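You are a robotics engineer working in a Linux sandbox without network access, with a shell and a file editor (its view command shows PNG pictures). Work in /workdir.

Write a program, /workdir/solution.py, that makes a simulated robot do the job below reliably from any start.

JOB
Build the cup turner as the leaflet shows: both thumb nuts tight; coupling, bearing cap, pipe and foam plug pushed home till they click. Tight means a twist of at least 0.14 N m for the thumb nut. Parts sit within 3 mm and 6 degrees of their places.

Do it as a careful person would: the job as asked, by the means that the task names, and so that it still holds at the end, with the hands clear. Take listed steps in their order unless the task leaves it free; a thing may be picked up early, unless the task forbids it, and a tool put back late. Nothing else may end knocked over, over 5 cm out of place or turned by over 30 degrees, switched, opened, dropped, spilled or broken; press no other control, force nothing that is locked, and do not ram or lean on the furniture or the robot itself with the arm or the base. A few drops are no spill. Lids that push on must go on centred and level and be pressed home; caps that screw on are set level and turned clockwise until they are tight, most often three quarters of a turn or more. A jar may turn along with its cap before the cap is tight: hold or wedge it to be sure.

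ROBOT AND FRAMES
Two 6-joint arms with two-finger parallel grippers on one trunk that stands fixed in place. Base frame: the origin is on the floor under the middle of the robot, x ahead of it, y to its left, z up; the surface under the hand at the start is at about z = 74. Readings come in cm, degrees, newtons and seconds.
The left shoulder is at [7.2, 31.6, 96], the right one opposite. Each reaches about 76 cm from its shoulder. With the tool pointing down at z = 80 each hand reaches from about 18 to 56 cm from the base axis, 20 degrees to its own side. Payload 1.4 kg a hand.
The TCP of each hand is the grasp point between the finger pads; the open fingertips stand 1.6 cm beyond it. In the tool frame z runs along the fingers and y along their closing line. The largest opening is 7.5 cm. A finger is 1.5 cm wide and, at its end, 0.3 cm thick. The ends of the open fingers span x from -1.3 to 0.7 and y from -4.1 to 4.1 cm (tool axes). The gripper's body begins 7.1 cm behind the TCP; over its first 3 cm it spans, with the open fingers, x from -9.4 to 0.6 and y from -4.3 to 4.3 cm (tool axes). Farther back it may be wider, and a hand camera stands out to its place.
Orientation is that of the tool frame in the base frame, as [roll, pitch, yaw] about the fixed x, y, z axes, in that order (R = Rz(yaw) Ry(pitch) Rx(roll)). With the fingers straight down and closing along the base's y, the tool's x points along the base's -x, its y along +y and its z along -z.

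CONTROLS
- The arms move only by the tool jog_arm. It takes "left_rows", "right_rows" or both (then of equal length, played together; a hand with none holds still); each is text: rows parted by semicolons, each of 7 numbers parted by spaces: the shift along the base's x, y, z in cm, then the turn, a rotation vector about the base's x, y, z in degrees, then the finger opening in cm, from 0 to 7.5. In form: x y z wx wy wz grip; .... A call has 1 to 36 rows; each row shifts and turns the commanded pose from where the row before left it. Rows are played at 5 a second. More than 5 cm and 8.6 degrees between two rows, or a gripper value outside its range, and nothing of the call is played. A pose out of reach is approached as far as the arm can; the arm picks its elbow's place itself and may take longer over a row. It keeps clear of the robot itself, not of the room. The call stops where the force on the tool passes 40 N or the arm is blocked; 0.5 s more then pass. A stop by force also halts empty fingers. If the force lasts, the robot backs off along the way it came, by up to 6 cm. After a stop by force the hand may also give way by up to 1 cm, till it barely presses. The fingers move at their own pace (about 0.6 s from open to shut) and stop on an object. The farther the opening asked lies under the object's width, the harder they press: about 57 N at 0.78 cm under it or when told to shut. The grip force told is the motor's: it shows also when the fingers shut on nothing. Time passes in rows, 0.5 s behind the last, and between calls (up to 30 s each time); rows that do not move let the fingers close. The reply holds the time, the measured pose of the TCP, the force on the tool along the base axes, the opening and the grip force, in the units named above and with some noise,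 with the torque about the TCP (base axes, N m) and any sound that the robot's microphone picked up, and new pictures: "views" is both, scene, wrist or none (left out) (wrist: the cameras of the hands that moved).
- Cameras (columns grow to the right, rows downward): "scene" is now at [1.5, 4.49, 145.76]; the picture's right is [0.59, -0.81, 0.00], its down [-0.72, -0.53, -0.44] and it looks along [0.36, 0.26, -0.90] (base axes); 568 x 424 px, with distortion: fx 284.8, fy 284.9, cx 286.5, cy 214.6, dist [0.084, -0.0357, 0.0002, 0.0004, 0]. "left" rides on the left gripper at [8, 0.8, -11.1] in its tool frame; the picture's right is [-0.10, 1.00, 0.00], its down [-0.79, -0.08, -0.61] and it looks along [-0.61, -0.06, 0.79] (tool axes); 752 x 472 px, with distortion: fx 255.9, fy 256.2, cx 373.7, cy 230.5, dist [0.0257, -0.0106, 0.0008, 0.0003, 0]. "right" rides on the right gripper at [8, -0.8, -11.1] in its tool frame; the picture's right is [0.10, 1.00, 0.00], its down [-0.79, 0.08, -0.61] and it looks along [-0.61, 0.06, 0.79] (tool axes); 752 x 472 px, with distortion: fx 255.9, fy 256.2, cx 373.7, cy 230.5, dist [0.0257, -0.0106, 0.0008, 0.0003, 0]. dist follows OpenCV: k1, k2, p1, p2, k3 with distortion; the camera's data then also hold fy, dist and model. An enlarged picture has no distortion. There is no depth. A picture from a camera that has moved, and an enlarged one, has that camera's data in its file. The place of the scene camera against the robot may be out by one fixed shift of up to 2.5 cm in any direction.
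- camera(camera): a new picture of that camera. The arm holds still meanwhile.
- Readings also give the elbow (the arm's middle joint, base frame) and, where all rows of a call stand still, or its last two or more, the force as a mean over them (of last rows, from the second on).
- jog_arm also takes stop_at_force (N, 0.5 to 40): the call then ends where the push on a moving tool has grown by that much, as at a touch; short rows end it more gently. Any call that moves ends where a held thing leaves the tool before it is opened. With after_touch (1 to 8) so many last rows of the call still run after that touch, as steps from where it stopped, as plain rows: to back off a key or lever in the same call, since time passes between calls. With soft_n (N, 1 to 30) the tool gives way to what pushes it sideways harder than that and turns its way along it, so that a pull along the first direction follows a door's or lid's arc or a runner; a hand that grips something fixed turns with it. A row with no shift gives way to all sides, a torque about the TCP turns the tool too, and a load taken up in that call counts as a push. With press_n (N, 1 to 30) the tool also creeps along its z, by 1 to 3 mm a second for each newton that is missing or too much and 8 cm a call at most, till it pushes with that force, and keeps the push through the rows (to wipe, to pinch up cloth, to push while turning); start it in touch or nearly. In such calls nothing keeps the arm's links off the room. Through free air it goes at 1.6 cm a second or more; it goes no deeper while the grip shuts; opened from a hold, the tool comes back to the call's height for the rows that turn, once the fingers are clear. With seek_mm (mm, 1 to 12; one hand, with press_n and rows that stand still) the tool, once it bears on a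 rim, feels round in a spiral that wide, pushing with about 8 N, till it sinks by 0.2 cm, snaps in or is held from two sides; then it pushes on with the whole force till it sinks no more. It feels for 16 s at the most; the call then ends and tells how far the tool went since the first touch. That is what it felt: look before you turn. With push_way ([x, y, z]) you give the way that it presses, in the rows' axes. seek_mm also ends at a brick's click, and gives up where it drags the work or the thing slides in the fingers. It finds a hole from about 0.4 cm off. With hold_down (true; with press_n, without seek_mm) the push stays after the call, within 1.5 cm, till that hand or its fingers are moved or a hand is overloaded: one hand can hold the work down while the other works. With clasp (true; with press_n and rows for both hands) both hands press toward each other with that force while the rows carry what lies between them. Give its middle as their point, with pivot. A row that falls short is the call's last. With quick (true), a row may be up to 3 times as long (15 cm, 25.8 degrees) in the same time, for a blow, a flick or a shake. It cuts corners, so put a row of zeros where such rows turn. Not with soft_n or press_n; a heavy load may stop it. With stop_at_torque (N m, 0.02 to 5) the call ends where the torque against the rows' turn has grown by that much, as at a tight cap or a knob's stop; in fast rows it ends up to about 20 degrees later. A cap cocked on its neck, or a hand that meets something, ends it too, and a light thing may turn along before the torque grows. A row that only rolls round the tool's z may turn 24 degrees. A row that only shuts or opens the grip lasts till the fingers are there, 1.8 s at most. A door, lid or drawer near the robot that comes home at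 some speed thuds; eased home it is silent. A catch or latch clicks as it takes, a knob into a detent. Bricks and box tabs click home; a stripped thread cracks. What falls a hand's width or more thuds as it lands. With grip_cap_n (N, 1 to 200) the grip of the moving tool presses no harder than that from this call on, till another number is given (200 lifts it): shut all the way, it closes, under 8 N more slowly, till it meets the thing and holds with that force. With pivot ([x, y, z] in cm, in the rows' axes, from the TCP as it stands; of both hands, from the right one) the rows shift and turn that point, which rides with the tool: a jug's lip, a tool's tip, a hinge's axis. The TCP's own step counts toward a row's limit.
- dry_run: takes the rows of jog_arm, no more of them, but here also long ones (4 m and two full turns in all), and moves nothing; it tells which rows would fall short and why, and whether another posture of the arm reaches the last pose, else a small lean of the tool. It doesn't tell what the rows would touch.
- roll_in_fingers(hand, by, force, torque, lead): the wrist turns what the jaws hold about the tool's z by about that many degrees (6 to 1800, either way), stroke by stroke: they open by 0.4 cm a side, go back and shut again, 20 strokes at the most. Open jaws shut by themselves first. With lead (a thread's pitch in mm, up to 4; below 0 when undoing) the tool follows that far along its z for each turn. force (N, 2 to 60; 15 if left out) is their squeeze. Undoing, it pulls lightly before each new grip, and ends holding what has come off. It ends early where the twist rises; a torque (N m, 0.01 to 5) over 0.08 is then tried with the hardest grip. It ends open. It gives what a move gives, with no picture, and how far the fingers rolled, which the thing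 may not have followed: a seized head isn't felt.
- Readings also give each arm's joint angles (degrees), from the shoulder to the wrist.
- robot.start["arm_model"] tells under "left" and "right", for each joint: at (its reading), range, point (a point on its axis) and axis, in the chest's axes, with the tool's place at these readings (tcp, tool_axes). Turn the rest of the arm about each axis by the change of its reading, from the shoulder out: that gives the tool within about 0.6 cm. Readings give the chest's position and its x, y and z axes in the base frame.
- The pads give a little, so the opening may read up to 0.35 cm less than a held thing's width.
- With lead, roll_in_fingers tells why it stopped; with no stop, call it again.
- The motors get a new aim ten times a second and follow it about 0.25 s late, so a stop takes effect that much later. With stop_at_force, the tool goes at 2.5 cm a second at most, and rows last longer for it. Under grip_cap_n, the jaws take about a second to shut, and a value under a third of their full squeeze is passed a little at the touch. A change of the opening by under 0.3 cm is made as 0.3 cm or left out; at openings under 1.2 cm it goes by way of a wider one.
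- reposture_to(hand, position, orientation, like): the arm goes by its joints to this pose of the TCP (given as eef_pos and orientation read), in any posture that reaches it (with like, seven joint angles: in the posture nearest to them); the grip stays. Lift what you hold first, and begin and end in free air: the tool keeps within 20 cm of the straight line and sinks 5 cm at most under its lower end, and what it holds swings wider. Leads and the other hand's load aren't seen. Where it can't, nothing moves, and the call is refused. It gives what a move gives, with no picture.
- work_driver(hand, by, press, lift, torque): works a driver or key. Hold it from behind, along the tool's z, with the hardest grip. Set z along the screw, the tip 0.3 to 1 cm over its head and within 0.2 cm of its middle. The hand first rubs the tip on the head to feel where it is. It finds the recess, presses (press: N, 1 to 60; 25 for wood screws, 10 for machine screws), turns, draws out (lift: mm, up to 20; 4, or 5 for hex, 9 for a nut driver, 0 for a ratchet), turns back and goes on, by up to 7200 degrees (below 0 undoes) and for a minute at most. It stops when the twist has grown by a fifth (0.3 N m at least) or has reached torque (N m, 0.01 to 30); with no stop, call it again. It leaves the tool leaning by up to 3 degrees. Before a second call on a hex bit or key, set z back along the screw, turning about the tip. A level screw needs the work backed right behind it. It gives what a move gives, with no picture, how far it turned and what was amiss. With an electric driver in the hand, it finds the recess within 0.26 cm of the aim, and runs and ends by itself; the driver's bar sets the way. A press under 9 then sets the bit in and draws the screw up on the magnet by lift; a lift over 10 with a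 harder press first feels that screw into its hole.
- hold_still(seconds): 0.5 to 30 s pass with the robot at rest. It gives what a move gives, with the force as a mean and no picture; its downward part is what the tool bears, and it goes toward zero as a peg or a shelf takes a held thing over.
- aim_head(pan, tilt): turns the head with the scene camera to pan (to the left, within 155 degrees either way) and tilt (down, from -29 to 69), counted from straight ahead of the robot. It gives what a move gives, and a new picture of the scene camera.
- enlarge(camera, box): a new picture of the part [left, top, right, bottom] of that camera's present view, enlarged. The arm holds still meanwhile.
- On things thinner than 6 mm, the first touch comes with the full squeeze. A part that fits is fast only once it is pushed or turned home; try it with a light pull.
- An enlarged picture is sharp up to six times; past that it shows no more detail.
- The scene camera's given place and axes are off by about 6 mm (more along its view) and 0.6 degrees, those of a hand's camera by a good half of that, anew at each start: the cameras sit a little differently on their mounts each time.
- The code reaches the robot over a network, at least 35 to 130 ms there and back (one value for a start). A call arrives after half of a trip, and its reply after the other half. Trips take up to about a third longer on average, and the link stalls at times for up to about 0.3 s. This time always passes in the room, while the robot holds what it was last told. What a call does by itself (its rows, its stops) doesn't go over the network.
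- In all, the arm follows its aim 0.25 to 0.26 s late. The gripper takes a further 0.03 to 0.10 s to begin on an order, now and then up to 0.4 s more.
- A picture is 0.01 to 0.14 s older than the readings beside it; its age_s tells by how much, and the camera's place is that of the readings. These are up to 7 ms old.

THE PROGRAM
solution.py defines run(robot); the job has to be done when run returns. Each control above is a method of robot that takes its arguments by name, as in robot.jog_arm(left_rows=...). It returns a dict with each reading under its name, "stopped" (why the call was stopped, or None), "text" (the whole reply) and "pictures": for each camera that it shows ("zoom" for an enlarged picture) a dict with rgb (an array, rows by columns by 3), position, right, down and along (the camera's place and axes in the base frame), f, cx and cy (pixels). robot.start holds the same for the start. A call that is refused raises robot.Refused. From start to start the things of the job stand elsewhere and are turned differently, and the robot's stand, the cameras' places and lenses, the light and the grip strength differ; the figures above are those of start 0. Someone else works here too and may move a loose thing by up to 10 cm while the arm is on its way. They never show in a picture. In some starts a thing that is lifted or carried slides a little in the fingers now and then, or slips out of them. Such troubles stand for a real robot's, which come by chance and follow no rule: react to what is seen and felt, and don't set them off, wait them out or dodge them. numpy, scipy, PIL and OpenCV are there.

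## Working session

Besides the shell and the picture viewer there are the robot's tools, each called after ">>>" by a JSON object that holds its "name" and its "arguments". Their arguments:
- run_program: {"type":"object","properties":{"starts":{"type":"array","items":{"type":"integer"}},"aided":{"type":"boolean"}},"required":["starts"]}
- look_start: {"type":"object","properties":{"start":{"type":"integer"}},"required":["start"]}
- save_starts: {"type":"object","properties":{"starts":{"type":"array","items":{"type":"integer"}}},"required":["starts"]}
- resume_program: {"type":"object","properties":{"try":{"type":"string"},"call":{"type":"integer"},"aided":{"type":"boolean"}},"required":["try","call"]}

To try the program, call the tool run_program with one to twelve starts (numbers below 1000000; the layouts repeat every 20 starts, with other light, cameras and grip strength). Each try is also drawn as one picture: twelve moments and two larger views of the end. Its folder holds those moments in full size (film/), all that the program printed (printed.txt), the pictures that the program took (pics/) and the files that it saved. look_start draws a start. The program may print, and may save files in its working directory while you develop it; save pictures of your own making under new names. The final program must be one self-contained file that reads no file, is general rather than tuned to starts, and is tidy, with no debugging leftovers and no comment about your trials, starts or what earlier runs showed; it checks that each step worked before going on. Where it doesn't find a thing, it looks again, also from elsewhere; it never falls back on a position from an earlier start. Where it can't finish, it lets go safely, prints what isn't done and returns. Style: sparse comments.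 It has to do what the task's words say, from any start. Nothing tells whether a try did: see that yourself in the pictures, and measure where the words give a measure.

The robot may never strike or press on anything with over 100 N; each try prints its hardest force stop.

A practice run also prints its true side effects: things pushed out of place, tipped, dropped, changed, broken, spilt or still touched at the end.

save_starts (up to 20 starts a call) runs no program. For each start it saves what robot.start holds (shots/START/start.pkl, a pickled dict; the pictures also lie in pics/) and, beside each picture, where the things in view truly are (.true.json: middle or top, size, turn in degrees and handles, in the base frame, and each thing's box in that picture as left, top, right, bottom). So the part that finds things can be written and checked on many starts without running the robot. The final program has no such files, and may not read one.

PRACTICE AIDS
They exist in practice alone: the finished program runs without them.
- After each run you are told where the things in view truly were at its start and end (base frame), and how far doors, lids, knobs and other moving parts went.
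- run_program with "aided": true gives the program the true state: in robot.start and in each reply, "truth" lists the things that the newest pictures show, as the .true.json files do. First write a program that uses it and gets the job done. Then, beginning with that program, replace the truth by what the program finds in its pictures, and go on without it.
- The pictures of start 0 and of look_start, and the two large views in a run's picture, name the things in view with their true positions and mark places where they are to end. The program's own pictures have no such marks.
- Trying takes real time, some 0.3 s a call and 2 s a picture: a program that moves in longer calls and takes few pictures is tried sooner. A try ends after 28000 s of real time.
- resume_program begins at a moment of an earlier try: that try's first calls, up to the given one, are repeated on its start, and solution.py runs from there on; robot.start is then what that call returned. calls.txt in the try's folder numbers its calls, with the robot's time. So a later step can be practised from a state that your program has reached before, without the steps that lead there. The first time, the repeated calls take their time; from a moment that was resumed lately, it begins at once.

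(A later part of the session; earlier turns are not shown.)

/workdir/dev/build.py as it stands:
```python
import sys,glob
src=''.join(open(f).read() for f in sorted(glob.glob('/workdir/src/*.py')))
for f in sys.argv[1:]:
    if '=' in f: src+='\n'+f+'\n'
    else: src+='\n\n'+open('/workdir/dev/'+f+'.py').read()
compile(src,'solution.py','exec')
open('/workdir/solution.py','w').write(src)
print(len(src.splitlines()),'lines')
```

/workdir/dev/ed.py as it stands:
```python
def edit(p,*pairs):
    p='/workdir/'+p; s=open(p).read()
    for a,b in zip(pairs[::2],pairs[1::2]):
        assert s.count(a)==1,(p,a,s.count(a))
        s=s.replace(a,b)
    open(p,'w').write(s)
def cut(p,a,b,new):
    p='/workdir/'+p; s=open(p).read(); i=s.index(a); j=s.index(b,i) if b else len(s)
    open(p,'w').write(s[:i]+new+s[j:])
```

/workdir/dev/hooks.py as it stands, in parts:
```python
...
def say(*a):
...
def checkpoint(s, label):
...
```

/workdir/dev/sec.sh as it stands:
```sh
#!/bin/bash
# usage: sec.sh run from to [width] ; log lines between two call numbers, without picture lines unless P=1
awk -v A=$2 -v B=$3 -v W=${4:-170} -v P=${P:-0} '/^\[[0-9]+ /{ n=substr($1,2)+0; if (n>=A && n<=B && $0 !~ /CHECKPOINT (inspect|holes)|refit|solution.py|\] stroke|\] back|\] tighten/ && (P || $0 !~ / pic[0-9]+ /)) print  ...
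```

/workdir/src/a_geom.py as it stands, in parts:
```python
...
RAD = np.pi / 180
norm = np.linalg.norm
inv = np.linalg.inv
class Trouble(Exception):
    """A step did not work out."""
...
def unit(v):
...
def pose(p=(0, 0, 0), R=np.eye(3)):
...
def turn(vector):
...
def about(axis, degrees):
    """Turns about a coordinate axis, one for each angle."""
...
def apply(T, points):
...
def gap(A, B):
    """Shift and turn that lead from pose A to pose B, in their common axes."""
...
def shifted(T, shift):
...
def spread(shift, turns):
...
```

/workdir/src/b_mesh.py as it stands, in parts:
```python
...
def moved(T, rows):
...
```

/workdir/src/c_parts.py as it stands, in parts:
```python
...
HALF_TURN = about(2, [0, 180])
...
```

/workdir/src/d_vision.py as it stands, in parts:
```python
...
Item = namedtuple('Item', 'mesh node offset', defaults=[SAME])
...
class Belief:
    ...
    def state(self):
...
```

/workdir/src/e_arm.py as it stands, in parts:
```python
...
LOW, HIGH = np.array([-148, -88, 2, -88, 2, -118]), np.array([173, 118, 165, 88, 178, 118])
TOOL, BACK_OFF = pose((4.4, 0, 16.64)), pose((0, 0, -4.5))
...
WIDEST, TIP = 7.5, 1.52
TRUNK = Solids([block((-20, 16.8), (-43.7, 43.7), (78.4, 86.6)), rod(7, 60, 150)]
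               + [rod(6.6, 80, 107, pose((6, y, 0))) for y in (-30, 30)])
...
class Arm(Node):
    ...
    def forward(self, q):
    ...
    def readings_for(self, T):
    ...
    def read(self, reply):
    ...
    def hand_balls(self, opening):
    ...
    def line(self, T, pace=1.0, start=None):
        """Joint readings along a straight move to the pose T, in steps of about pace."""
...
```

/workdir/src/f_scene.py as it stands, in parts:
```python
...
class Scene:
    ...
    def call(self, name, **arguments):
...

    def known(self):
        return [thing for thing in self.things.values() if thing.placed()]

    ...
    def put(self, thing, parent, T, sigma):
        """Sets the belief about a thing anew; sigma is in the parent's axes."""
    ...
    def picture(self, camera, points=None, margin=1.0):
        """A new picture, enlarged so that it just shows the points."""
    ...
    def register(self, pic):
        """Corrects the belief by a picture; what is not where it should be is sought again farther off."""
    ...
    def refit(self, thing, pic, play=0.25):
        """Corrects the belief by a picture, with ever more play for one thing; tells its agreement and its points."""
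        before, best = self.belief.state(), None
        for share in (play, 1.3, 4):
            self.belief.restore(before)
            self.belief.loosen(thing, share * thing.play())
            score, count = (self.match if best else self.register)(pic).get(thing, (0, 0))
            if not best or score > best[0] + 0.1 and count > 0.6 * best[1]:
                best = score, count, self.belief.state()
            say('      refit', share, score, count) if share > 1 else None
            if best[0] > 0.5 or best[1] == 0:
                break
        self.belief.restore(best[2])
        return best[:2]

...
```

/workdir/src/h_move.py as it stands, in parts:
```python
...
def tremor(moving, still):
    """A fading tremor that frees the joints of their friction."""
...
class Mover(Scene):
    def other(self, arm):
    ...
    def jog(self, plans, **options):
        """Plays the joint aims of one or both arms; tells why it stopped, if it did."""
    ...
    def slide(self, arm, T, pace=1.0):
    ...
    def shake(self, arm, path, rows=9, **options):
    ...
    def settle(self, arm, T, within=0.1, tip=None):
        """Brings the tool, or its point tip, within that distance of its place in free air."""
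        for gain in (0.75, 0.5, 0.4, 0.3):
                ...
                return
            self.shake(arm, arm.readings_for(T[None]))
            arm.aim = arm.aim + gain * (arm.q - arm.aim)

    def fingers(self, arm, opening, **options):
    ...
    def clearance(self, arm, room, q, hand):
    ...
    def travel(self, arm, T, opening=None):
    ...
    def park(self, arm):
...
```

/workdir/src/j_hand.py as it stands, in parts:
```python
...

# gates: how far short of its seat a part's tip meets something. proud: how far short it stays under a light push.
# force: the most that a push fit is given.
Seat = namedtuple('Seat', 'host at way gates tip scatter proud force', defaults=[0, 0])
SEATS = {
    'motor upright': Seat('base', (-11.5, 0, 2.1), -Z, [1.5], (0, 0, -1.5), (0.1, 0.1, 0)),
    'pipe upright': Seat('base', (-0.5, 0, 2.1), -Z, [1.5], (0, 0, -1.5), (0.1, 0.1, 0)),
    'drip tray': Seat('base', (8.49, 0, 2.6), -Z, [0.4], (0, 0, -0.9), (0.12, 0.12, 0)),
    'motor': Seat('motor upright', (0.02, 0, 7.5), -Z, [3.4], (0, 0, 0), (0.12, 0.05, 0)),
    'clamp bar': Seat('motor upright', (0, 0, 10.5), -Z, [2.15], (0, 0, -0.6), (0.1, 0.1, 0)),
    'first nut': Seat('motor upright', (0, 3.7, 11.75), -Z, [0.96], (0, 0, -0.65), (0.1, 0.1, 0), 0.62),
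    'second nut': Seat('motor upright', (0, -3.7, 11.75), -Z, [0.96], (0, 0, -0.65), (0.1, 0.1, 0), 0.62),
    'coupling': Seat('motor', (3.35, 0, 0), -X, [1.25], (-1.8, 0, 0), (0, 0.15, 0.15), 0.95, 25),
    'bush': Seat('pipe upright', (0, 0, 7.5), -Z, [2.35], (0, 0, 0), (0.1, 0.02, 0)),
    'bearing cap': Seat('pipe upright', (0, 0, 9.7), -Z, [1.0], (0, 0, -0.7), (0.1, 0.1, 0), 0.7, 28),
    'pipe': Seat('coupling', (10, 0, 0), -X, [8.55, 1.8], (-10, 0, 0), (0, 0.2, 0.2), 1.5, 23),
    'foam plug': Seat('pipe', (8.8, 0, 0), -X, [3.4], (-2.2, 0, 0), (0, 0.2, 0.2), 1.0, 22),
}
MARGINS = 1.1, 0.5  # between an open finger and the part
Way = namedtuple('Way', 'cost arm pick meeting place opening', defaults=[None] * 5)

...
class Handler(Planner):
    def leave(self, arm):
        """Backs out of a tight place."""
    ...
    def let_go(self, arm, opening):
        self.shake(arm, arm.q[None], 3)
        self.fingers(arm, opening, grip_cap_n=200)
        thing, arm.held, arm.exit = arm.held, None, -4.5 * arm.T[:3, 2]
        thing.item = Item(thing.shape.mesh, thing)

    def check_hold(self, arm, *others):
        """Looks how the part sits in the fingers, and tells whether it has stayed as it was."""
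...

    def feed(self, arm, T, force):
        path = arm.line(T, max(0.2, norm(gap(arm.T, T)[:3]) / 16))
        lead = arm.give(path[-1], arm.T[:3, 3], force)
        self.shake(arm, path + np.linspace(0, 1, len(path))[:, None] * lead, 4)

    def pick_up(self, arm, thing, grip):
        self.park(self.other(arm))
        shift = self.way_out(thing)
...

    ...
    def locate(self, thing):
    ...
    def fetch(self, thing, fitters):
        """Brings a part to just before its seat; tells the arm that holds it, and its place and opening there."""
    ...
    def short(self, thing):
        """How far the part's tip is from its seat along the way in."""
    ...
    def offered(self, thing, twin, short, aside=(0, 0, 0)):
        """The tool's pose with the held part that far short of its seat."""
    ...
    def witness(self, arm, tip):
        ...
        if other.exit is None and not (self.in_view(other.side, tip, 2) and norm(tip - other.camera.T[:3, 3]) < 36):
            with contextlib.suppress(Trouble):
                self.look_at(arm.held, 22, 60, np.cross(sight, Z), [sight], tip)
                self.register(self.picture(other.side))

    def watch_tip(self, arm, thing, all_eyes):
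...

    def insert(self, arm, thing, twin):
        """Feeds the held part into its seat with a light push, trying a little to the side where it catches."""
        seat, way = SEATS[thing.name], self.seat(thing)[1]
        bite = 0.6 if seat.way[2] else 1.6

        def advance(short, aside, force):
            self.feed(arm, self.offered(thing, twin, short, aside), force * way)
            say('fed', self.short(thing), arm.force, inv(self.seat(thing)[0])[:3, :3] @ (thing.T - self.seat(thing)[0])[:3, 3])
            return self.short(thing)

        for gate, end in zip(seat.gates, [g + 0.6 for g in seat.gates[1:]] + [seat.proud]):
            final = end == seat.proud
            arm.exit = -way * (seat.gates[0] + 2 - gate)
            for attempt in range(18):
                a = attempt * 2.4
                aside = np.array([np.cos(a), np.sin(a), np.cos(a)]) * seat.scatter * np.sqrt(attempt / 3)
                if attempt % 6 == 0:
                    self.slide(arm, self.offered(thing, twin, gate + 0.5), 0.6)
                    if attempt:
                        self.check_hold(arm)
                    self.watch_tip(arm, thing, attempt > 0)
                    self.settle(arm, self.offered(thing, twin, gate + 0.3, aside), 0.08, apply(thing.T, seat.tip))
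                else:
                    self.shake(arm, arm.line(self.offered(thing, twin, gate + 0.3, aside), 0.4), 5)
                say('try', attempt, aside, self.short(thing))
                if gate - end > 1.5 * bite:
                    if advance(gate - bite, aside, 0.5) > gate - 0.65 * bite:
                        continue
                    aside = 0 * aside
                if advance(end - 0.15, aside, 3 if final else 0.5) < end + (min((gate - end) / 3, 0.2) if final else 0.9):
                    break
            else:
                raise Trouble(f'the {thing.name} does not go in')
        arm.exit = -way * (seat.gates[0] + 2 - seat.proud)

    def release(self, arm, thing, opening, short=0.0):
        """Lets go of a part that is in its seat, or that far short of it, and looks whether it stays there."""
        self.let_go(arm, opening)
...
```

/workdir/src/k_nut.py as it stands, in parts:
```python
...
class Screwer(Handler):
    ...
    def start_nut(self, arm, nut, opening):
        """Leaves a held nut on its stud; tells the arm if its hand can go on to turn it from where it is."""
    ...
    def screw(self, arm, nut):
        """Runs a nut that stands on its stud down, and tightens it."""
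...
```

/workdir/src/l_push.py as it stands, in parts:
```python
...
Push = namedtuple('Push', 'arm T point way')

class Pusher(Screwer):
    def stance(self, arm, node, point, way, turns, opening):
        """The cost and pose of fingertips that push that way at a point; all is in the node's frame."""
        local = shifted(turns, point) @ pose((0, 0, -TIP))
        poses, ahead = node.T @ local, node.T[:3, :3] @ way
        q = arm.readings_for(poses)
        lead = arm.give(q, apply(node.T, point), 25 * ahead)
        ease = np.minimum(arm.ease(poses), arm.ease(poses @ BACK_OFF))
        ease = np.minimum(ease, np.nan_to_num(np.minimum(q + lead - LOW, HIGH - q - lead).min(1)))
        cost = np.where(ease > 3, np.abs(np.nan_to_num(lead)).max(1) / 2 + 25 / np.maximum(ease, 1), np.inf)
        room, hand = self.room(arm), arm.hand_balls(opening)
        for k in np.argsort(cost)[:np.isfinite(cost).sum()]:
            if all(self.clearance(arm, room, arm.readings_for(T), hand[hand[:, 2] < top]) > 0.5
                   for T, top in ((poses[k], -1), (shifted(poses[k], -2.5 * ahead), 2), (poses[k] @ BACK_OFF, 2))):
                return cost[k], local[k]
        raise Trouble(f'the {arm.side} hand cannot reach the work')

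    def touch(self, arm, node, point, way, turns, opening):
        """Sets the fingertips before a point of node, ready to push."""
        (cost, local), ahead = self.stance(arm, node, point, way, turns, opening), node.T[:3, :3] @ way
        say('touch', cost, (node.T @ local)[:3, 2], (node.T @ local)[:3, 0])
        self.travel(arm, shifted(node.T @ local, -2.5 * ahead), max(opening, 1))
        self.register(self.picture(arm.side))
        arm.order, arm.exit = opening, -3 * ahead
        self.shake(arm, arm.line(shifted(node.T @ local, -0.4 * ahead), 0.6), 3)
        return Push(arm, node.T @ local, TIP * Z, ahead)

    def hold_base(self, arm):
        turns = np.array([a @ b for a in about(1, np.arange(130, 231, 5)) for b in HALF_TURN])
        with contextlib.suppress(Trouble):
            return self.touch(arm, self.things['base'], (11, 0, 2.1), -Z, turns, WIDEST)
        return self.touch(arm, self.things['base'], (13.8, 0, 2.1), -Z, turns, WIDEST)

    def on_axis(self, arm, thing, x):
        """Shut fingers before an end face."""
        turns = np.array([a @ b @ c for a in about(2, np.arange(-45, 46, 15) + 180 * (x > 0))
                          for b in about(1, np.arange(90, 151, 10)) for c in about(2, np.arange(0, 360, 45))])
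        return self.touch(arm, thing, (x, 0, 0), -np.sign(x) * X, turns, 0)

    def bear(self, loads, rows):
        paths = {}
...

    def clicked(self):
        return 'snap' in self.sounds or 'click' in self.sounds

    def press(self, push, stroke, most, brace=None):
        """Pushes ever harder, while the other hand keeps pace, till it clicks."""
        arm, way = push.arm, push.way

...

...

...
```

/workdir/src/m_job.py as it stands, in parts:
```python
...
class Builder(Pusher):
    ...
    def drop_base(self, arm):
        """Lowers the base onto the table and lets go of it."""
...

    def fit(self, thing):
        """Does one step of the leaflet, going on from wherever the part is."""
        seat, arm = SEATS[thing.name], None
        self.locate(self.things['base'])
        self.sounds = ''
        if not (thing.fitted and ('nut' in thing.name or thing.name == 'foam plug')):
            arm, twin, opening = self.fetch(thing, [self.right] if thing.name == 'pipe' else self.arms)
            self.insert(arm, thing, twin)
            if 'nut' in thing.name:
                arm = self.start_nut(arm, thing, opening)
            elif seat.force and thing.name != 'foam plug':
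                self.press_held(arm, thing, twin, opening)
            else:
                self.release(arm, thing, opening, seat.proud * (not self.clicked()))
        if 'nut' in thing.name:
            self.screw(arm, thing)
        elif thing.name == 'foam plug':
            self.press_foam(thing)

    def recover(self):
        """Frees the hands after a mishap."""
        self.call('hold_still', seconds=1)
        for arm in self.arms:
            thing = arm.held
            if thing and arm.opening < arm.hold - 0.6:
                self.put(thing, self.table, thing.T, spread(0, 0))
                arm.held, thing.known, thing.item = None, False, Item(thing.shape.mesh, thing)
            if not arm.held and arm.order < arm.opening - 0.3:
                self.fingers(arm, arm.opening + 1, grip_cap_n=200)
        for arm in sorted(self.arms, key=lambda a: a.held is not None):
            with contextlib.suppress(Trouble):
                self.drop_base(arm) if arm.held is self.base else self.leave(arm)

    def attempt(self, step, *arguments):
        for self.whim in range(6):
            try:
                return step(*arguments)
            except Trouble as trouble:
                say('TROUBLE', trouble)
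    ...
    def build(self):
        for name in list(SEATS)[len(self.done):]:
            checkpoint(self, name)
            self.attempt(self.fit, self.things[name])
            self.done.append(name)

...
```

```bash
cd /workdir; cat > /tmp/e1.py <<'E'
exec(open('/workdir/dev/ed.py').read())
cut('src/j_hand.py',"# gates: how far","MARGINS =",'''# gates: how far short of its seat a part's tip meets something. proud: how far short it stays under a light push.
# within: how near to that it has to come. force: the most that a push fit is given.
Seat = namedtuple('Seat', 'host at way gates tip scatter proud within force', defaults=[0, 0.2, 0])
SEATS = {
    'motor upright': Seat('base', (-11.5, 0, 2.1), -Z, [1.5], (0, 0, -1.5), (0.1, 0.1, 0)),
    'pipe upright': Seat('base', (-0.5, 0, 2.1), -Z, [1.5], (0, 0, -1.5), (0.1, 0.1, 0)),
    'drip tray': Seat('base', (8.49, 0, 2.6), -Z, [0.4], (0, 0, -0.9), (0.12, 0.12, 0), 0, 0.13),
    'motor': Seat('motor upright', (0.02, 0, 7.5), -Z, [3.4], (0, 0, 0), (0.12, 0.05, 0)),
    'clamp bar': Seat('motor upright', (0, 0, 10.5), -Z, [2.15], (0, 0, -0.6), (0.1, 0.1, 0)),
    'first nut': Seat('motor upright', (0, 3.7, 11.75), -Z, [0.96], (0, 0, -0.65), (0.1, 0.1, 0), 0.62, 0.11),
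    'second nut': Seat('motor upright', (0, -3.7, 11.75), -Z, [0.96], (0, 0, -0.65), (0.1, 0.1, 0), 0.62, 0.11),
    'coupling': Seat('motor', (3.35, 0, 0), -X, [1.25], (-1.8, 0, 0), (0, 0.15, 0.15), 0.93, 0.2, 22),
    'bush': Seat('pipe upright', (0, 0, 7.5), -Z, [2.35], (0, 0, 0), (0.1, 0.02, 0)),
    'bearing cap': Seat('pipe upright', (0, 0, 9.7), -Z, [1.0], (0, 0, -0.7), (0.1, 0.1, 0), 0.15, 0.3, 24),
    'pipe': Seat('coupling', (10, 0, 0), -X, [8.55, 1.8], (-10, 0, 0), (0, 0.2, 0.2), 0.9, 0.45, 20),
    'foam plug': Seat('pipe', (8.8, 0, 0), -X, [3.4], (-2.2, 0, 0), (0, 0.2, 0.2), 0.5, 1.0, 16),
}
LEAN = 4.2  # degrees by which the motor upright gives way in its slot
''')
cut('src/j_hand.py',"    def feed(self","    def pick_up",'''    def feed(self, arm, T, force):
        """Creeps to the pose T, and pushes there with that force."""
        path = arm.line(T, max(0.2, norm(gap(arm.T, T)[:3]) / 16))
        lead = arm.give(path[-1], arm.T[:3, 3], force)
        self.shake(arm, np.concatenate([path, path[-1] + np.outer((0.35, 0.7, 1), lead)]), 4)

''')
cut('src/j_hand.py',"    def insert(self","    def release",'''    def insert(self, arm, thing, twin):
        """Feeds the held part into its seat with a light push, trying a little to the side where it catches."""
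        seat, way = SEATS[thing.name], self.seat(thing)[1]
        bite, give = (0.6, 0) if seat.way[2] else (1.6, 7.5 * LEAN * RAD)

        def reaches(short, within, aside, force):
            self.feed(arm, self.offered(thing, twin, short - 0.15, aside), force * way)
            say('fed', self.short(thing), arm.force, inv(self.seat(thing)[0])[:3, :3] @ (thing.T - self.seat(thing)[0])[:3, 3])
            off = norm(np.cross(apply(thing.T, seat.tip) - apply(self.seat(thing)[0], seat.tip), way))
            return self.short(thing) < short + within and off < 0.8 or self.clicked()

        for gate, end in zip(seat.gates, [g + 0.6 for g in seat.gates[1:]] + [seat.proud - give]):
            within, force = (seat.within, 3) if gate == seat.gates[-1] else (0.9, 0.5)
            arm.exit = -way * (seat.gates[0] + 2 - gate)
            for attempt in range(18):
                a = attempt * 2.4
                aside = np.array([np.cos(a), np.sin(a), np.cos(a)]) * seat.scatter * np.sqrt(attempt / 3)
                if attempt % 6 == 0:
                    self.slide(arm, self.offered(thing, twin, gate + 0.5), 0.6)
                    if attempt:
                        self.check_hold(arm)
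                    self.watch_tip(arm, thing, attempt > 0)
                    self.settle(arm, self.offered(thing, twin, gate + 0.3, aside), 0.08, apply(thing.T, seat.tip))
                else:
                    self.shake(arm, arm.line(self.offered(thing, twin, gate + 0.3, aside), 0.4), 5)
                say('try', attempt, aside, self.short(thing))
                if gate - end > 1.5 * bite:
                    if not reaches(gate - 0.8 * bite, 0.15 * bite, aside, 0.5):
                        continue
                    aside = 0 * aside
                if reaches(end, within, aside, force):
                    break
            else:
                raise Trouble(f'the {thing.name} does not go in')
        arm.exit = -way * (seat.gates[0] + 2 - end)

''')
edit('src/j_hand.py','''        self.shake(arm, arm.q[None], 3)
        self.fingers(arm, opening, grip_cap_n=200)
''','''        with contextlib.suppress(Trouble):
            self.shake(arm, arm.q[None], 3)
        self.fingers(arm, opening, grip_cap_n=200)
''')
edit('src/f_scene.py','''        before, best = self.belief.state(), None
        for share in (play, 1.3, 4):''','''        before, best, was = self.belief.state(), None, thing.local
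        for share in (play, 1.3, 4):''',
'''            if not best or score > best[0] + 0.1 and count > 0.6 * best[1]:
''','''            slide = norm((thing.local @ inv(was))[:3, 3]) * isinstance(thing.parent, Arm)
            if not best or score > best[0] + 0.1 + 0.05 * slide ** 2 and count > 0.6 * best[1]:
''','''            say('      refit', share, score, count) if share > 1 else None
''','''            say('      refit', share, score, count, slide)
''','''    def known(self):
        return [thing for''','''    def clicked(self):
        return 'snap' in self.sounds or 'click' in self.sounds

    def known(self):
        return [thing for''')
edit('src/h_move.py','''                return
            self.shake(arm, arm.readings_for(T[None]))
''','''                return
            if norm(miss[:3]) > 0.5 and arm.force @ unit(miss[:3]) < -11:
                raise Trouble(f'the {arm.side} hand meets something')
            self.shake(arm, arm.readings_for(T[None]))
''')
cut('src/l_push.py',"class Pusher",None,'''class Pusher(Screwer):
    def stance(self, arm, node, point, way, turns, opening):
        """The cost and pose of fingertips that push that way at a point; all is in the node's frame."""
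        tips = np.outer(np.clip(5 * turns[:, :3, 0] @ way, -0.4, 0.4), X) + TIP * Z
        local = shifted(turns, point - np.einsum('kij,kj->ki', turns[:, :3, :3], tips))
        poses, ahead = node.T @ local, node.T[:3, :3] @ way
        q = arm.readings_for(poses)
        lead = arm.give(q, apply(node.T, point), 25 * ahead)
        ease = np.minimum(arm.ease(poses), arm.ease(poses @ BACK_OFF))
        ease = np.minimum(ease, np.nan_to_num(np.minimum(q + lead - LOW, HIGH - q - lead).min(1)))
        cost = np.where(ease > 3, np.abs(np.nan_to_num(lead)).max(1) / 2 + 25 / np.maximum(ease, 1), np.inf)
        room, hand = self.room(arm), arm.hand_balls(opening)
        for k in np.argsort(cost)[:np.isfinite(cost).sum()]:
            if TRUNK.clearance(moved(arm.forward(q[k] + lead[k]), hand)) > 0 and all(
                    self.clearance(arm, room, arm.readings_for(T), hand[hand[:, 2] < top]) > 0.5
                    for T, top in ((poses[k], -1), (shifted(poses[k], -2.5 * ahead), 2), (poses[k] @ BACK_OFF, 2))):
                return cost[k], local[k]
        return np.inf, None

    def touch(self, arms, node, point, way, turns, opening):
        """Sets the fingertips of one of the arms before a point of node, ready to push."""
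        stances = {arm: self.stance(arm, node, point, way, turns, opening) for arm in arms}
        arm = min(arms, key=lambda a: stances[a][0])
        (cost, local), ahead = stances[arm], node.T[:3, :3] @ way
        if cost == np.inf:
            raise Trouble(f'no hand can push on the {node.name}')
        say('touch', arm.side, cost, (node.T @ local)[:3, 2], (node.T @ local)[:3, 0])
        if len(arms) > 1:
            self.park(self.other(arm))
        self.travel(arm, shifted(node.T @ local, -2.5 * ahead), max(opening, 1))
        self.register(self.picture(arm.side))
        arm.order, arm.exit = opening, -3 * ahead
        self.shake(arm, arm.line(shifted(node.T @ local, -0.6 * ahead), 0.6), 5)
        return Push(arm, node.T @ local, apply(inv(local), point), ahead)

    def hold_base(self, arm):
        turns = np.array([a @ b for a in about(1, np.arange(130, 231, 5)) for b in HALF_TURN])
        with contextlib.suppress(Trouble):
            return self.touch([arm], self.things['base'], (11, 0, 2.1), -Z, turns, WIDEST)
        return self.touch([arm], self.things['base'], (13.8, 0, 2.1), -Z, turns, WIDEST)

    def on_axis(self, arm, thing, x):
        """Shut fingers before an end face."""
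        turns = np.array([a @ b @ c for a in about(2, np.arange(-45, 46, 15) + 180 * (x > 0))
                          for b in about(1, np.arange(90, 151, 10)) for c in about(2, np.arange(0, 360, 45))])
        return self.touch([arm], thing, (x, 0, 0), -np.sign(x) * X, turns, 0)

    def on_top(self, cap):
        """Shut fingers over the middle of the cap."""
        turns = np.array([a @ b @ c for a in about(2, np.arange(0, 360, 20))
                          for b in about(1, np.arange(156, 181, 4)) for c in about(2, np.arange(0, 360, 30))])
        return self.touch(self.arms, cap, (0, 0, 0.7), -Z, turns, 0)

    def bear(self, loads):
        """Has each hand push with its force; tells why that was stopped, if it was."""
        paths = {}
        for push, force in loads:
            q = push.arm.readings_for(push.T)
            if np.isnan(q).any():
                raise Trouble('a pose is out of reach')
            paths[push.arm] = q + push.arm.give(q, apply(push.T, push.point), force * push.way) + tremor(1, 4)
        return self.jog(paths)

    def press(self, push, thing, brace=None):
        """Pushes ever harder, while the other hand keeps pace, till the part clicks."""
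        arm, way, seat = push.arm, push.way, SEATS[thing.name]

        def bear(force, depth):
            loads = [(push._replace(T=shifted(push.T, depth * way)), force)]
            if brace:
                down = brace.way[2] < -0.7
                loads.append((brace, min(2 * force, 5 + 0.9 * force, 18) if down else max(force - 1, 0)))
            return self.bear(loads)

        force, gone = 0, 0
        stopped = bear(0, 0.15)
        while not (stopped or self.clicked()) and force < seat.force + self.whim:
            miss = apply(arm.T, push.point) - apply(push.T, push.point)
            say('press', force, miss @ way, miss - (miss @ way) * way, arm.force, brace and (brace.arm.force, gap(brace.T, brace.arm.T)))
            force, gone = force + 2 * (miss @ way - gone < 0.3), miss @ way
            if gone > seat.proud + seat.within + 0.8 + 0.05 * force or norm(miss - gone * way) > 1.5:
                break
            stopped = bear(force, gone + 0.12)
        for share in (0.6, 0.25, 0):
            stopped = stopped or bear(share * force, gone - 0.04 * (1 - share) * force)
        say('pressed', force, gone, stopped, self.clicked())
        if not self.clicked():
            raise Trouble(f'the {thing.name} does not click')

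    def brace(self, arm):
        """Sets the other hand so that the work stays put under this arm's push along the pipe."""
        if arm is self.right:
            return self.on_axis(self.left, self.things['motor'], -1.7)
        return self.hold_base(self.right)

    def press_held(self, arm, thing, opening):
        if not self.clicked():
            brace, tilt = self.brace(arm), turn(-LEAN * self.seat(thing)[0][:3, 1] * (thing.name == 'coupling'))
            tip = apply(thing.T, SEATS[thing.name].tip)
            T = pose(tip) @ tilt @ pose(-tip) @ arm.T
            self.press(Push(arm, T, thing.local[:3, 3], tilt[:3, :3] @ self.seat(thing)[1]), thing, brace)
        self.leave(self.other(arm))
        self.release(arm, thing, opening)

    def press_loose(self, thing):
        """Pushes a part that stands before its seat home with the fingertips."""
        if thing.name == 'bearing cap':
            self.press(self.on_top(thing), thing)
        else:
            self.park(self.left)
            self.press(self.on_axis(self.right, thing, 2.8), thing, self.brace(self.right))
        for arm in self.arms[::-1]:
            self.leave(arm)
''')
cut('src/m_job.py',"    def fit(self","    def attempt",'''    def fit(self, thing):
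        """Does one step of the leaflet, going on from wherever the part is."""
        seat, arm, nut = SEATS[thing.name], None, 'nut' in thing.name
        loose = thing.name in ('bearing cap', 'foam plug')
        self.locate(self.base)
        if not (self.clicked() or thing.fitted and (nut or loose and self.whim % 3 < 2)):
            arm, twin, opening = self.fetch(thing, [self.right] if thing.name == 'pipe' else self.arms)
            self.insert(arm, thing, twin)
            if nut:
                arm = self.start_nut(arm, thing, opening)
            elif seat.force and not loose:
                self.press_held(arm, thing, opening)
            else:
                self.release(arm, thing, opening, seat.proud * (not self.clicked()))
        if nut:
            self.screw(arm, thing)
        elif seat.force and not self.clicked():
            self.press_loose(thing)
        if loose or not thing.known:
            self.put(thing, self.things[seat.host], self.seat(thing)[0], spread(0.1, 1.5))
        thing.fitted = True

    def recover(self):
        """Frees the hands after a mishap."""
        self.call('hold_still', seconds=1)
        for arm in self.arms:
            thing = arm.held
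            if thing and (arm.opening < arm.hold - 0.6 or self.clicked()):
                self.put(thing, self.table, thing.T, spread(0, 0))
                arm.held, thing.known, thing.item = None, False, Item(thing.shape.mesh, thing)
                arm.exit = None if arm.exit is None else -4.5 * arm.T[:3, 2]
            if not arm.held and arm.order < arm.opening - 0.3:
                self.fingers(arm, arm.opening + 1, grip_cap_n=200)
        for arm in sorted(self.arms, key=lambda a: a.held is not None):
            with contextlib.suppress(Trouble):
                self.drop_base(arm) if arm.held is self.base else self.leave(arm)

''')
edit('src/m_job.py','''            checkpoint(self, name)
''','''            checkpoint(self, name)
            self.sounds = ''
''')
E
python /tmp/e1.py; grep -n "refit" dev/sec.sh | head -2; python dev/build.py hooks t8 "RESUME=('042_start29',459)" MAXT=3 MAXS=2400
```

```text
3:awk -v A=$2 -v B=$3 -v W=${4:-170} -v P=${P:-0} '/^\[[0-9]+ /{ n=substr($1,2)+0; if (n>=A && n<=B && $0 !~ /CHECKPOINT (inspect|holes)|refit|solution.py|\] stroke|\] back|\] tighten/ && (P || $0 !~ / pic[0-9]+ /)) print substr($0,1,W) }' /workdir/runs/$1/log.txt | sed 's/; the commanded pose is now the measured one//; s/  */ /g'
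2855 lines
```

```bash
cd /workdir; python - <<'E'
exec(open('/workdir/dev/ed.py').read())
edit('src/j_hand.py',"and off < 0.8 or","and off < (0.8 if give else 1.1) or")
E
python dev/build.py hooks t8 "RESUME=('042_start29',459)" MAXT=3 MAXS=2400
```

```text
2855 lines
```

>>> {"name": "resume_program", "arguments": {"try": "042_start29", "call": 459}}

```text
start 29: the program ran to its end; ended at 1484 s after 135 calls; force stops 0; side effects: ct base is still touched; ct coupling is still touched; picture: runs/043_start29/film.png
truly, at the start (base frame, cm): turner base middle [39.4, 25.4, 75.0], turned -79.0 degrees; motor upright middle [36.2, 64.4, 81.0], turned -88.0 degrees; pipe upright middle [36.4, 57.4, 80.0], turned -88.0 degrees; drip tray middle [25.9, -4.9, 76.7], turned -92.0 degrees; geared motor middle [36.8, 49.3, 79.0], turned 97.0 degrees; clamp bar middle [19.3, 64.8, 76.4], turned -170.0 degrees; bearing bush middle [35.7, -13.6, 77.6], turned 176.0 degrees; thumb nut middle [25.3, 65.3, 76.4], turned 6.0 degrees; thumb nut middle [34.3, 43.5, 75.1], turned 2.0 degrees; shaft coupling middle [35.9, -6.6, 77.1], turned 89.0 degrees; bearing cap middle [46.4, 57.7, 74.6], turned -143.0 degrees; banded pipe middle [43.9, -5.3, 76.8], turned 176.0 degrees; green foam plug middle [36.1, 1.6, 78.6], turned -92.0 degrees; motor parts board middle [30.5, 56.2, 75.4], turned -88.0 degrees; pipe parts board middle [34.4, -5.1, 75.0], turned -92.0 degrees; purple t-shirt middle [35.1, -44.0, 76.8], its own corners (two of the hem, then the upper outer ends) [[33.3, -50.3, 74.2], [42.0, -47.4, 74.2], [44.7, -44.4, 74.1], [26.9, -48.4, 74.1]], the middle of its top edge [37.2, -34.0, 74.2], 20% lying open
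truly, at the end (base frame, cm): turner base middle [38.4, 30.4, 75.0], turned -78.0 degrees; motor upright middle [35.9, 42.0, 81.4], turned -78.0 degrees; pipe upright middle [38.3, 30.9, 80.3], turned -78.0 degrees; drip tray middle [40.1, 22.0, 76.6], turned -78.0 degrees; geared motor middle [36.0, 41.4, 83.7], turned -78.0 degrees; clamp bar middle [35.8, 42.4, 86.6], turned 102.0 degrees; thumb nut middle [32.2, 41.6, 87.9], turned -59.0 degrees; thumb nut middle [39.4, 43.1, 87.9], turned 160.0 degrees; shaft coupling middle [36.8, 37.8, 83.7], turned 102.0 degrees; bearing cap middle [46.4, 57.7, 74.6], turned -143.0 degrees; banded pipe middle [43.9, -5.3, 76.8], turned -177.0 degrees; green foam plug middle [36.1, 1.6, 78.6], turned -92.0 degrees; motor parts board middle [30.0, 57.4, 75.4], turned -85.0 degrees; pipe parts board middle [34.4, -5.1, 75.0], turned -92.0 degrees; cup turner leaflet middle [63.3, 31.4, 87.3], turned -79.0 degrees
t=1484 done: 7 troubles: ['496:the coupling does not click', '526:the coupling does not click', '566:the coupling does not click', '594:the coupling does not click']
ll
    if len(DEV.get('troubles', [])) > globals().get('MAXT', 3) or DEV['t'] > globals().get('MAXS', 2500): raise RuntimeError('dev stop')
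                                                                                                          ^^^^^^^^^^^^^^^^^^^^^^^^^^^^^^
RuntimeError: dev stop

done 1329s real, cpu 42
```

```bash
cd /workdir; dev/sec.sh 043_start29 459 570 190 | grep -v "again\|hold \[" | head -70
```

```text
[459 0s] resumed [ 0.03 0.06 -0.01 -0.06 -0. 0.03]
[459 0s] resumed [ 0.07 0. -0. -0. 0.03 0.06]
[459 0s] CHECKPOINT coupling
[459 0s] ways coupling target (8 14) ((7.49 left False))
[468 1168s] gripped coupling 2.70 2.59 [-0.06 0.08 -0.1 0.28 -0.15 -0.08]
[469 1169s] lifted [ 0.2 0.3 -1. ] [-0.18 0.13 0.86 0.6 0.31 -0.09]
[470 1171s] ways coupling target (1 0) ((5.10 left False))
[477 1192s] try 0 [0. 0. 0.] 1.55
[478 1196s] fed 0.30 [-2.1 -2.2 0.1] [ 0.3 -0. 0.26]
[478 1196s] touch right 6.31 [-0.14 0.56 -0.81] [ 0.16 -0.8 -0.58]
[483 1211s] press 0 -0.30 [ 0.07 0.01 -0.06] [ 0.5 -1.1 -0.3] ([3.2 2.3 2.3] [-0.01 0.25 0.23 0.5 -0.05 0.48])
[484 1213s] press 2 -0.17 [ 0.03 0. -0.03] [ 1.2 -1.7 -1. ] ([-5.2 -3.8 5.2] [0.09 0.08 0.07 0.26 0.15 0.25])
[485 1215s] press 4 0.07 [ 0. 0. -0.01] [-0.1 -2.7 -0.2] ([1.6 0.6 8.1] [-0.05 0.13 0.03 0. -0.07 0.43])
[486 1216s] press 6 0.36 [0.02 0. 0.02] [ 1.4 -5.5 2.1] ([ 0. -0.1 11.5] [-0.06 0.11 -0.02 -0.21 -0.03 0.38])
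[487 1218s] press 8 0.78 [0. 0.01 0.08] [-0.3 -5.2 1.3] ([-3.8 -4.1 13.1] [ 0.01 -0.02 -0.08 -0.32 0.03 0.23])
[488 1220s] press 8 0.96 [-0.03 0. 0.12] [ 2.4 -9.6 1.9] ([-3.9 -3.3 12.7] [-0. -0.05 -0.1 -0.33 0.11 0.19])
[489 1221s] press 10 1.13 [-0.05 0. 0.17] [ 2.2 -10.4 1.9] ([ 0. 0.2 14.8] [ 0.01 -0.01 -0.1 -0.51 -0.01 0.23])
[490 1223s] press 12 1.31 [-0.04 0.01 0.2 ] [ 2.9 -11.1 4. ] ([-2.7 -2.2 16.9] [-0.06 -0.13 -0.19 -0.73 0.12 0.03])
[491 1224s] press 14 1.48 [-0.03 0.01 0.24] [ 1. -14.9 4.6] ([-0.7 -0.7 18.7] [-0.03 -0.2 -0.22 -0.85 0.18 -0.01])
[492 1226s] press 16 1.63 [-0.04 0.01 0.31] [ 1.5 -16.1 4.7] ([-1.3 -0.1 18.6] [-0.03 -0.12 -0.23 -0.83 0.09 0.03])
[493 1228s] press 18 1.82 [0.02 0.03 0.39] [ 3.6 -18.2 6. ] ([ 1.3 0. 18.6] [-0.02 -0.11 -0.21 -0.72 0.03 -0.02])
[494 1230s] press 20 2.61 [-0.01 0.04 0.49] [ 3.9 -17.4 6.6] ([ 3.3 3.1 17.8] [-0.13 0.28 -0.35 0.33 0.41 -0.06])
[495 1231s] press 20 2.80 [-0. 0.04 0.58] [ 3.3 -19.5 7.1] ([ 0.7 0.9 18. ] [-0.15 0.43 -0.26 0.46 0.27 -0.08])
[496 1233s] jog_arm stopped in row 5 (right hand): the arm was blocked (hand on something outside)
[496 1233s] pressed 22 2.80 stopped in row 5 (right hand): the arm was blocked (hand on something outside) False
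[496 1233s] TROUBLE the coupling does not click
[499 1238s] ways coupling target (1 0) ((5.47 left False))
[509 1269s] try 0 [0. 0. 0.] 1.58
[510 1273s] fed 0.18 [ 0.7 -4.2 0.9] [ 0.18 -0.02 0.28]
[510 1273s] touch right 7.73 [-0.14 0.56 -0.82] [ 0.16 -0.8 -0.58]
[515 1288s] press 0 -0.28 [ 0.04 0. -0.05] [ 0.8 -2. 0.5] ([-3.6 -3.3 4. ] [-0.25 0.52 0.09 0.41 0.05 0.28])
[516 1290s] press 2 -0.16 [ 0.01 -0. -0.05] [-0.8 -1.3 -0.4] ([ 0. -0.3 9.1] [-0.27 0.41 0.04 0.12 -0.01 0.27])
[517 1291s] press 4 0.06 [ 0.01 0. -0.02] [ 0.7 -3.6 0. ] ([ 1.6 -0.3 12.6] [-0.27 0.37 -0.07 -0.27 -0.1 0.45])
[518 1293s] press 6 0.33 [-0.01 0. 0.06] [ 0.6 -5.5 1. ] ([-1.3 -1.8 14.8] [-0.26 0.26 -0.13 -0.46 -0.15 0.44])
[519 1295s] press 8 0.78 [-0.04 -0. 0.1 ] [ 1.2 -6.4 1.4] ([ 1.2 1. 17.4] [-0.25 0.25 -0.15 -0.57 -0.09 0.49])
[520 1296s] press 8 0.91 [0.03 0.02 0.12] [ 2. -8.1 2.8] ([-0.4 0.7 16.7] [-0.21 0.23 -0.16 -0.46 -0.06 0.19])
[521 1298s] press 10 1.08 [-0. 0.01 0.14] [ 1.8 -10.3 4. ] ([-4.6 -4.6 18.6] [-0.29 0.19 -0.23 -0.77 -0.04 0.24])
[522 1300s] press 12 1.28 [-0.02 0.01 0.21] [ 2.4 -12.9 5. ] ([ 0.4 -0.1 20.9] [-0.28 0.14 -0.28 -0.96 -0.09 0.33])
[523 1301s] press 14 1.41 [-0.02 0.02 0.25] [ 2.6 -14.3 6. ] ([-0.6 -2.6 22.3] [-0.31 0.04 -0.45 -1.3 0.1 0.19])
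[524 1303s] press 16 1.56 [0.02 0.03 0.3 ] [ 3.1 -16.1 5.8] ([-2.1 -2.3 21.6] [-0.36 0.02 -0.47 -1.66 0.45 0.16])
[525 1304s] press 18 1.73 [0.01 0.03 0.4 ] [ 4.2 -18.2 6.1] ([-1.8 -1.5 22.3] [-0.27 0.14 -0.34 -1.17 0.02 0.33])
[526 1307s] jog_arm stopped in row 5 (right hand): the arm was blocked (hand on something outside)
[526 1307s] pressed 20 1.73 stopped in row 5 (right hand): the arm was blocked (hand on something outside) False
[526 1307s] TROUBLE the coupling does not click
[529 1311s] ways coupling target (1 0) ((4.86 left False))
[539 1344s] try 0 [0. 0. 0.] 1.55
[540 1347s] fed 0.61 [ 0.1 -5.2 1.8] [ 0.61 -0.14 0.14]
[541 1350s] try 1 [-0. 0.06 -0.06] 1.51
[542 1353s] fed 0.60 [ 0.4 -5.4 3.8] [ 0.6 -0.12 0.13]
[543 1355s] try 2 [ 0. -0.12 0.01] 1.54
[544 1359s] fed 0.61 [ 1.7 -5. 3.2] [ 0.61 -0.13 0.15]
[545 1361s] try 3 [0. 0.12 0.09] 1.55
[546 1364s] fed 0.61 [-0.4 -5.1 2.5] [ 0.61 -0.12 0.15]
[547 1366s] try 4 [-0. -0.03 -0.17] 1.64
[548 1370s] fed 0.75 [ 0. -4.9 1. ] [ 0.75 -0.17 -0.38]
[549 1372s] try 5 [ 0. -0.1 0.16] 1.52
[550 1376s] fed 0.49 [-0.3 -3.9 1. ] [ 0.49 -0.17 0.13]
[550 1376s] touch right 6.83 [-0.15 0.56 -0.81] [ 0.17 -0.8 -0.58]
[555 1392s] press 0 -0.32 [ 0.07 0.01 -0.1 ] [ 1.2 -1.6 2.4] ([-2.6 -2.6 3.5] [ 0.07 0.28 0.22 0.04 -0.46 -0.02])
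[556 1394s] press 2 -0.22 [ 0.01 0. -0.07] [-0.1 -1. -0.8] ([3.5 2.9 4.4] [ 0.07 0.21 0.2 -0.05 -0.48 -0.23])
[557 1395s] press 4 -0.03 [-0.04 -0.01 -0.04] [-0.3 -4. 1.8] ([-1.6 -2.5 9.8] [ 0.1 0.06 0.06 -0.3 -0.28 -0.36])
[558 1397s] press 6 0.18 [-0.06 -0.01 0.02] [ 0.5 -6.6 1.5] ([ 0.5 -0.2 11.4] [ 0.02 0.06 0. -0.59 -0.34 -0.27])
[559 1399s] press 8 0.40 [-0.05 -0.01 0.08] [ 1.1 -7.9 2. ] ([-1.4 0. 14.2] [ 0.07 0.01 -0.03 -0.59 -0.34 -0.37])
[560 1400s] press 10 0.59 [0.01 0.01 0.11] [ 2.5 -12.1 4.3] ([ 1.2 0.9 14.9] [-0.02 0.03 -0.08 -0.76 -0.46 -0.23])
[561 1402s] press 12 0.75 [-0.01 0. 0.17] [ 3.7 -13.5 4.9] ([ 2.1 1.6 18.2] [-0.01 -0.01 -0.09 -0.99 -0.35 -0.12])
[562 1404s] press 14 0.89 [-0.01 0. 0.2 ] [ 2.5 -15.4 6.2] ([-0.1 0.4 19.2] [-0.03 -0.1 -0.16 -1.01 -0.27 -0.16])
[563 1405s] press 16 1.09 [-0.02 0. 0.26] [ 2.9 -17.5 6.1] ([ 0.6 0.7 18.6] [-0.12 -0.09 -0.19 -1.12 -0.2 -0.21])
[564 1407s] press 18 1.34 [0. 0.01 0.35] [ 3.4 -19.5 8. ] ([-1.1 -1.2 17.7] [-0.09 -0.12 -0.21 -1.24 -0.06 -0.39])
[565 1408s] press 20 1.55 [0.03 0.02 0.43] [ 4. -19. 8.1] ([-0.9 -1.6 18.5] [-0.12 -0.05 -0.2 -1.23 -0.14 -0.35])
[566 1410s] jog_arm stopped in row 5 (right hand): the arm was blocked (hand on something outside)
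```

```bash
cd /workdir; for r in 042_start31:346 042_start22:406 042_start36:437; do n=${r#*:}; dev/sec.sh ${r%:*} $((n+15)) $((n+40)) 150 | grep "press\|snap\|fed\|coupling sits" | head -12; echo; done; python - <<'E'
from PIL import Image
import glob
fs=sorted(glob.glob('runs/043_start29/v*.jpg')); print(fs[:12])
E
P=1 dev/sec.sh 043_start29 470 483 200 | grep pic
```

```text
[368 842s] fed 0.45 [-2.1 -5.3 -2.3] [0.45 0.07 0.33]
[372 855s] press 5 -0.11 [ 0.08 0. -0.04] [2.5 0.5 0.6] ([-1.2 2.7 -0.2] [ 0. -0.11 -0.2 -0.17 0.38 0.61])
[373 857s] press 7 -0.07 [ 0.05 0. -0.03] [ 2.5 -2. 1.2] ([-0.1 4.1 0.3] [ 0.02 -0.14 -0.21 -0.17 0.38 0.51])
[374 858s] press 7 0.24 [0.05 0.01 0.04] [ 3. -0.4 0.6] ([ 0.8 5.4 -2.3] [ 0.01 -0.17 -0.22 0.01 0.45 0.2 ])
[375 860s] press 9 0.31 [-0. 0. 0.03] [ 2.1 -4.3 0.6] ([-1.8 6.8 -1.7] [ 0.04 -0.18 -0.2 -0.08 0.43 0.31])
[376 862s] press 11 0.44 [-0.03 -0. -0.02] [ -2.2 -12.3 -0.6] ([-1.3 6.6 -0.3] [ 0.02 -0.15 -0.23 0.13 0.38 0.38])
[377 863s] press 13 0.56 [-0.07 0. 0.12] [ 4.9 -4.1 3.4] ([-0.9 10.4 -2. ] [-0.11 -0.29 -0.2 -0.19 0.9 0.28])
[378 865s] press 15 0.65 [-0.09 0. 0.09] [ 1.3 -9.6 -0.6] ([ 0. 12.2 -1.7] [-0.12 -0.33 -0.23 -0.46 1.24 0.35])
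[379 866s] press 17 0.79 [-0.06 0.01 0.21] [ 2.7 -10.3 0.1] ([-0.1 13.3 -1.3] [-0.1 -0.29 -0.23 -0.29 0.94 0.3 ])
[380 868s] jog_arm heard: snap | stopped in row 5 (right hand): the arm was blocked
[380 868s] press 19 0.49 [-0.01 -0.01 -0.15] [ 0.5 1.2 -1.3] ([-0.5 0.7 -0.1] [ 0.12 0.02 -0.35 0.14 -0.1 0.74])
[385 874s] coupling sits [-0.01 -0.06 -0.06 2.1 0.04 -0.96]

[424 927s] fed 0.35 [-1.9 -4.2 -2.1] [ 0.35 -0.03 0.26]
[428 939s] press 5 -0.07 [-0.16 -0. -0.03] [ 0.3 -0.7 -0.5] ([ 0.8 2.9 -0.6] [ 0.01 0.04 -0.36 -0.38 0.76 0.63])
[429 941s] press 7 0.08 [-0.16 -0. -0.01] [-2.9 -8. -0.5] ([-0.1 5.1 -1.4] [-0. -0.01 -0.32 -0.69 0.72 0.85])
[430 942s] press 9 0.37 [-0.19 -0. 0.01] [ 2. -4.1 0.3] ([ 0.3 6.8 -1.6] [-0.04 -0.09 -0.3 -0.73 0.56 0.52])
[431 944s] press 11 0.53 [-0.19 0. 0.05] [ 3.3 -4.4 2.1] ([-0.1 8.6 -0.1] [-0.02 -0.1 -0.3 -0.72 0.54 0.52])
[432 945s] press 13 0.66 [-0.25 -0. 0.01] [ -3.2 -13.9 0. ] ([-0.1 9.9 -1.3] [-0.05 -0.12 -0.31 -0.25 0.51 0.28])
[433 948s] press 15 -0.09 [-0.24 -0.02 -0.24] [1.2 0.9 1.9] ([ 1.3 0.7 -0.4] [ 0.14 0.05 -0.35 -0.06 -0.09 0.69])
[434 950s] jog_arm heard: snap
[434 950s] press 15 1.23 [-0.35 -0. 0.02] [ -3.6 -18.7 -2.2] ([ 1.7 12.8 -3.4] [-0.16 -0.24 -0.35 -0.04 1.38 -0.14])
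[442 959s] coupling sits [-0. -0.04 -0.02 1.84 -0.02 0.18]

[458 1034s] fed 0.42 [-0.4 -3. -1.5] [0.42 0.04 0.33]
[462 1046s] press 5 0.02 [0.06 0.01 0.16] [-2.6 -7. -2.1] ([ 0.6 3.5 -0.8] [-0.09 0.13 -0.41 -0.19 0.65 0.56])
[463 1048s] press 7 0.18 [0.06 0.01 0.23] [ 1.9 -2.9 1.2] ([-0.8 4. -0.1] [-0.08 0.1 -0.28 -0.2 0.65 0.56])
[464 1049s] press 9 0.40 [0.05 0.01 0.19] [-1.4 -8.7 0.5] ([-0.8 6. -0.6] [-0.08 -0.02 -0.25 -0.19 0.65 0.27])
[465 1051s] press 11 0.60 [0.06 0.01 0.22] [ -3.2 -13. -0.8] ([ 2.4 8.9 -0.7] [-0.04 0. -0.3 -0.01 0.17 0.24])
[466 1053s] press 13 0.13 [ 0.1 -0.01 0.05] [-1.1 -0.3 0. ] ([ 0.5 -0.4 0.1] [ 0.07 0.19 -0.59 0.72 -0.13 0.7 ])
[467 1056s] jog_arm heard: snap | stopped in row 7 (right hand): the arm was blocked
[467 1056s] press 15 0.23 [ 0.03 -0.01 -0.07] [-0.4 0.3 -1.7] ([-0.5 0.6 -0.4] [-0.07 0.12 -0.45 0.62 0.18 0.11])
[472 1061s] coupling sits [-0.01 -0.06 -0.06 2. -0. 0.52]

['runs/043_start29/v088.jpg', 'runs/043_start29/v089.jpg', 'runs/043_start29/v090.jpg', 'runs/043_start29/v091.jpg', 'runs/043_start29/v092.jpg', 'runs/043_start29/v093.jpg', 'runs/043_start29/v094.jpg', 'runs/043_start29/v095.jpg', 'runs/043_start29/v096.jpg', 'runs/043_start29/v097.jpg', 'runs/043_start29/v098.jpg', 'runs/043_start29/v099.jpg']
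[472 1180s] pic90 left x1.0 0.7s base:0.68/47(0.02) leaflet:0.90/119(0.04) B2:0.88/33(0.05) PU:0.71/60(0.03) motor:0.80/39(0.04) coup:0.65/64(0.11) tray:0.48/44(0.02) bar:0.77/58(0.04) n1:0.67/113(0
[472 1180s] pic91 left x1.0 0.5s base:0.68/47(0.01) leaflet:0.90/120(0.01) B2:0.88/32(0.00) PU:0.72/58(0.01) motor:0.80/39(0.01) coup:0.68/67(0.03) tray:0.48/44(0.00) bar:0.76/58(0.01) n1:0.68/115(0
[474 1183s] pic92 left x2.6 1.7s coup:0.81/175(0.04) L:0.64/163 base:0.74/81(0.22) PU:0.81/77(0.21) motor:0.81/52(0.21) n1:0.78/150(0.22) n2:0.71/115(0.18) bar:0.95/84(0.21)
[481 1206s] pic93 right x1.0 0.6s base:0.66/157(0.07) leaflet:0.81/210(0.08) B1:0.78/15(0.08) B2:0.89/47(0.09) PU:0.77/65(0.06) coup:0.36/39(0.06) tray:0.47/162(0.04) R:0.62/155 foam:0.69/60(0.08)
```

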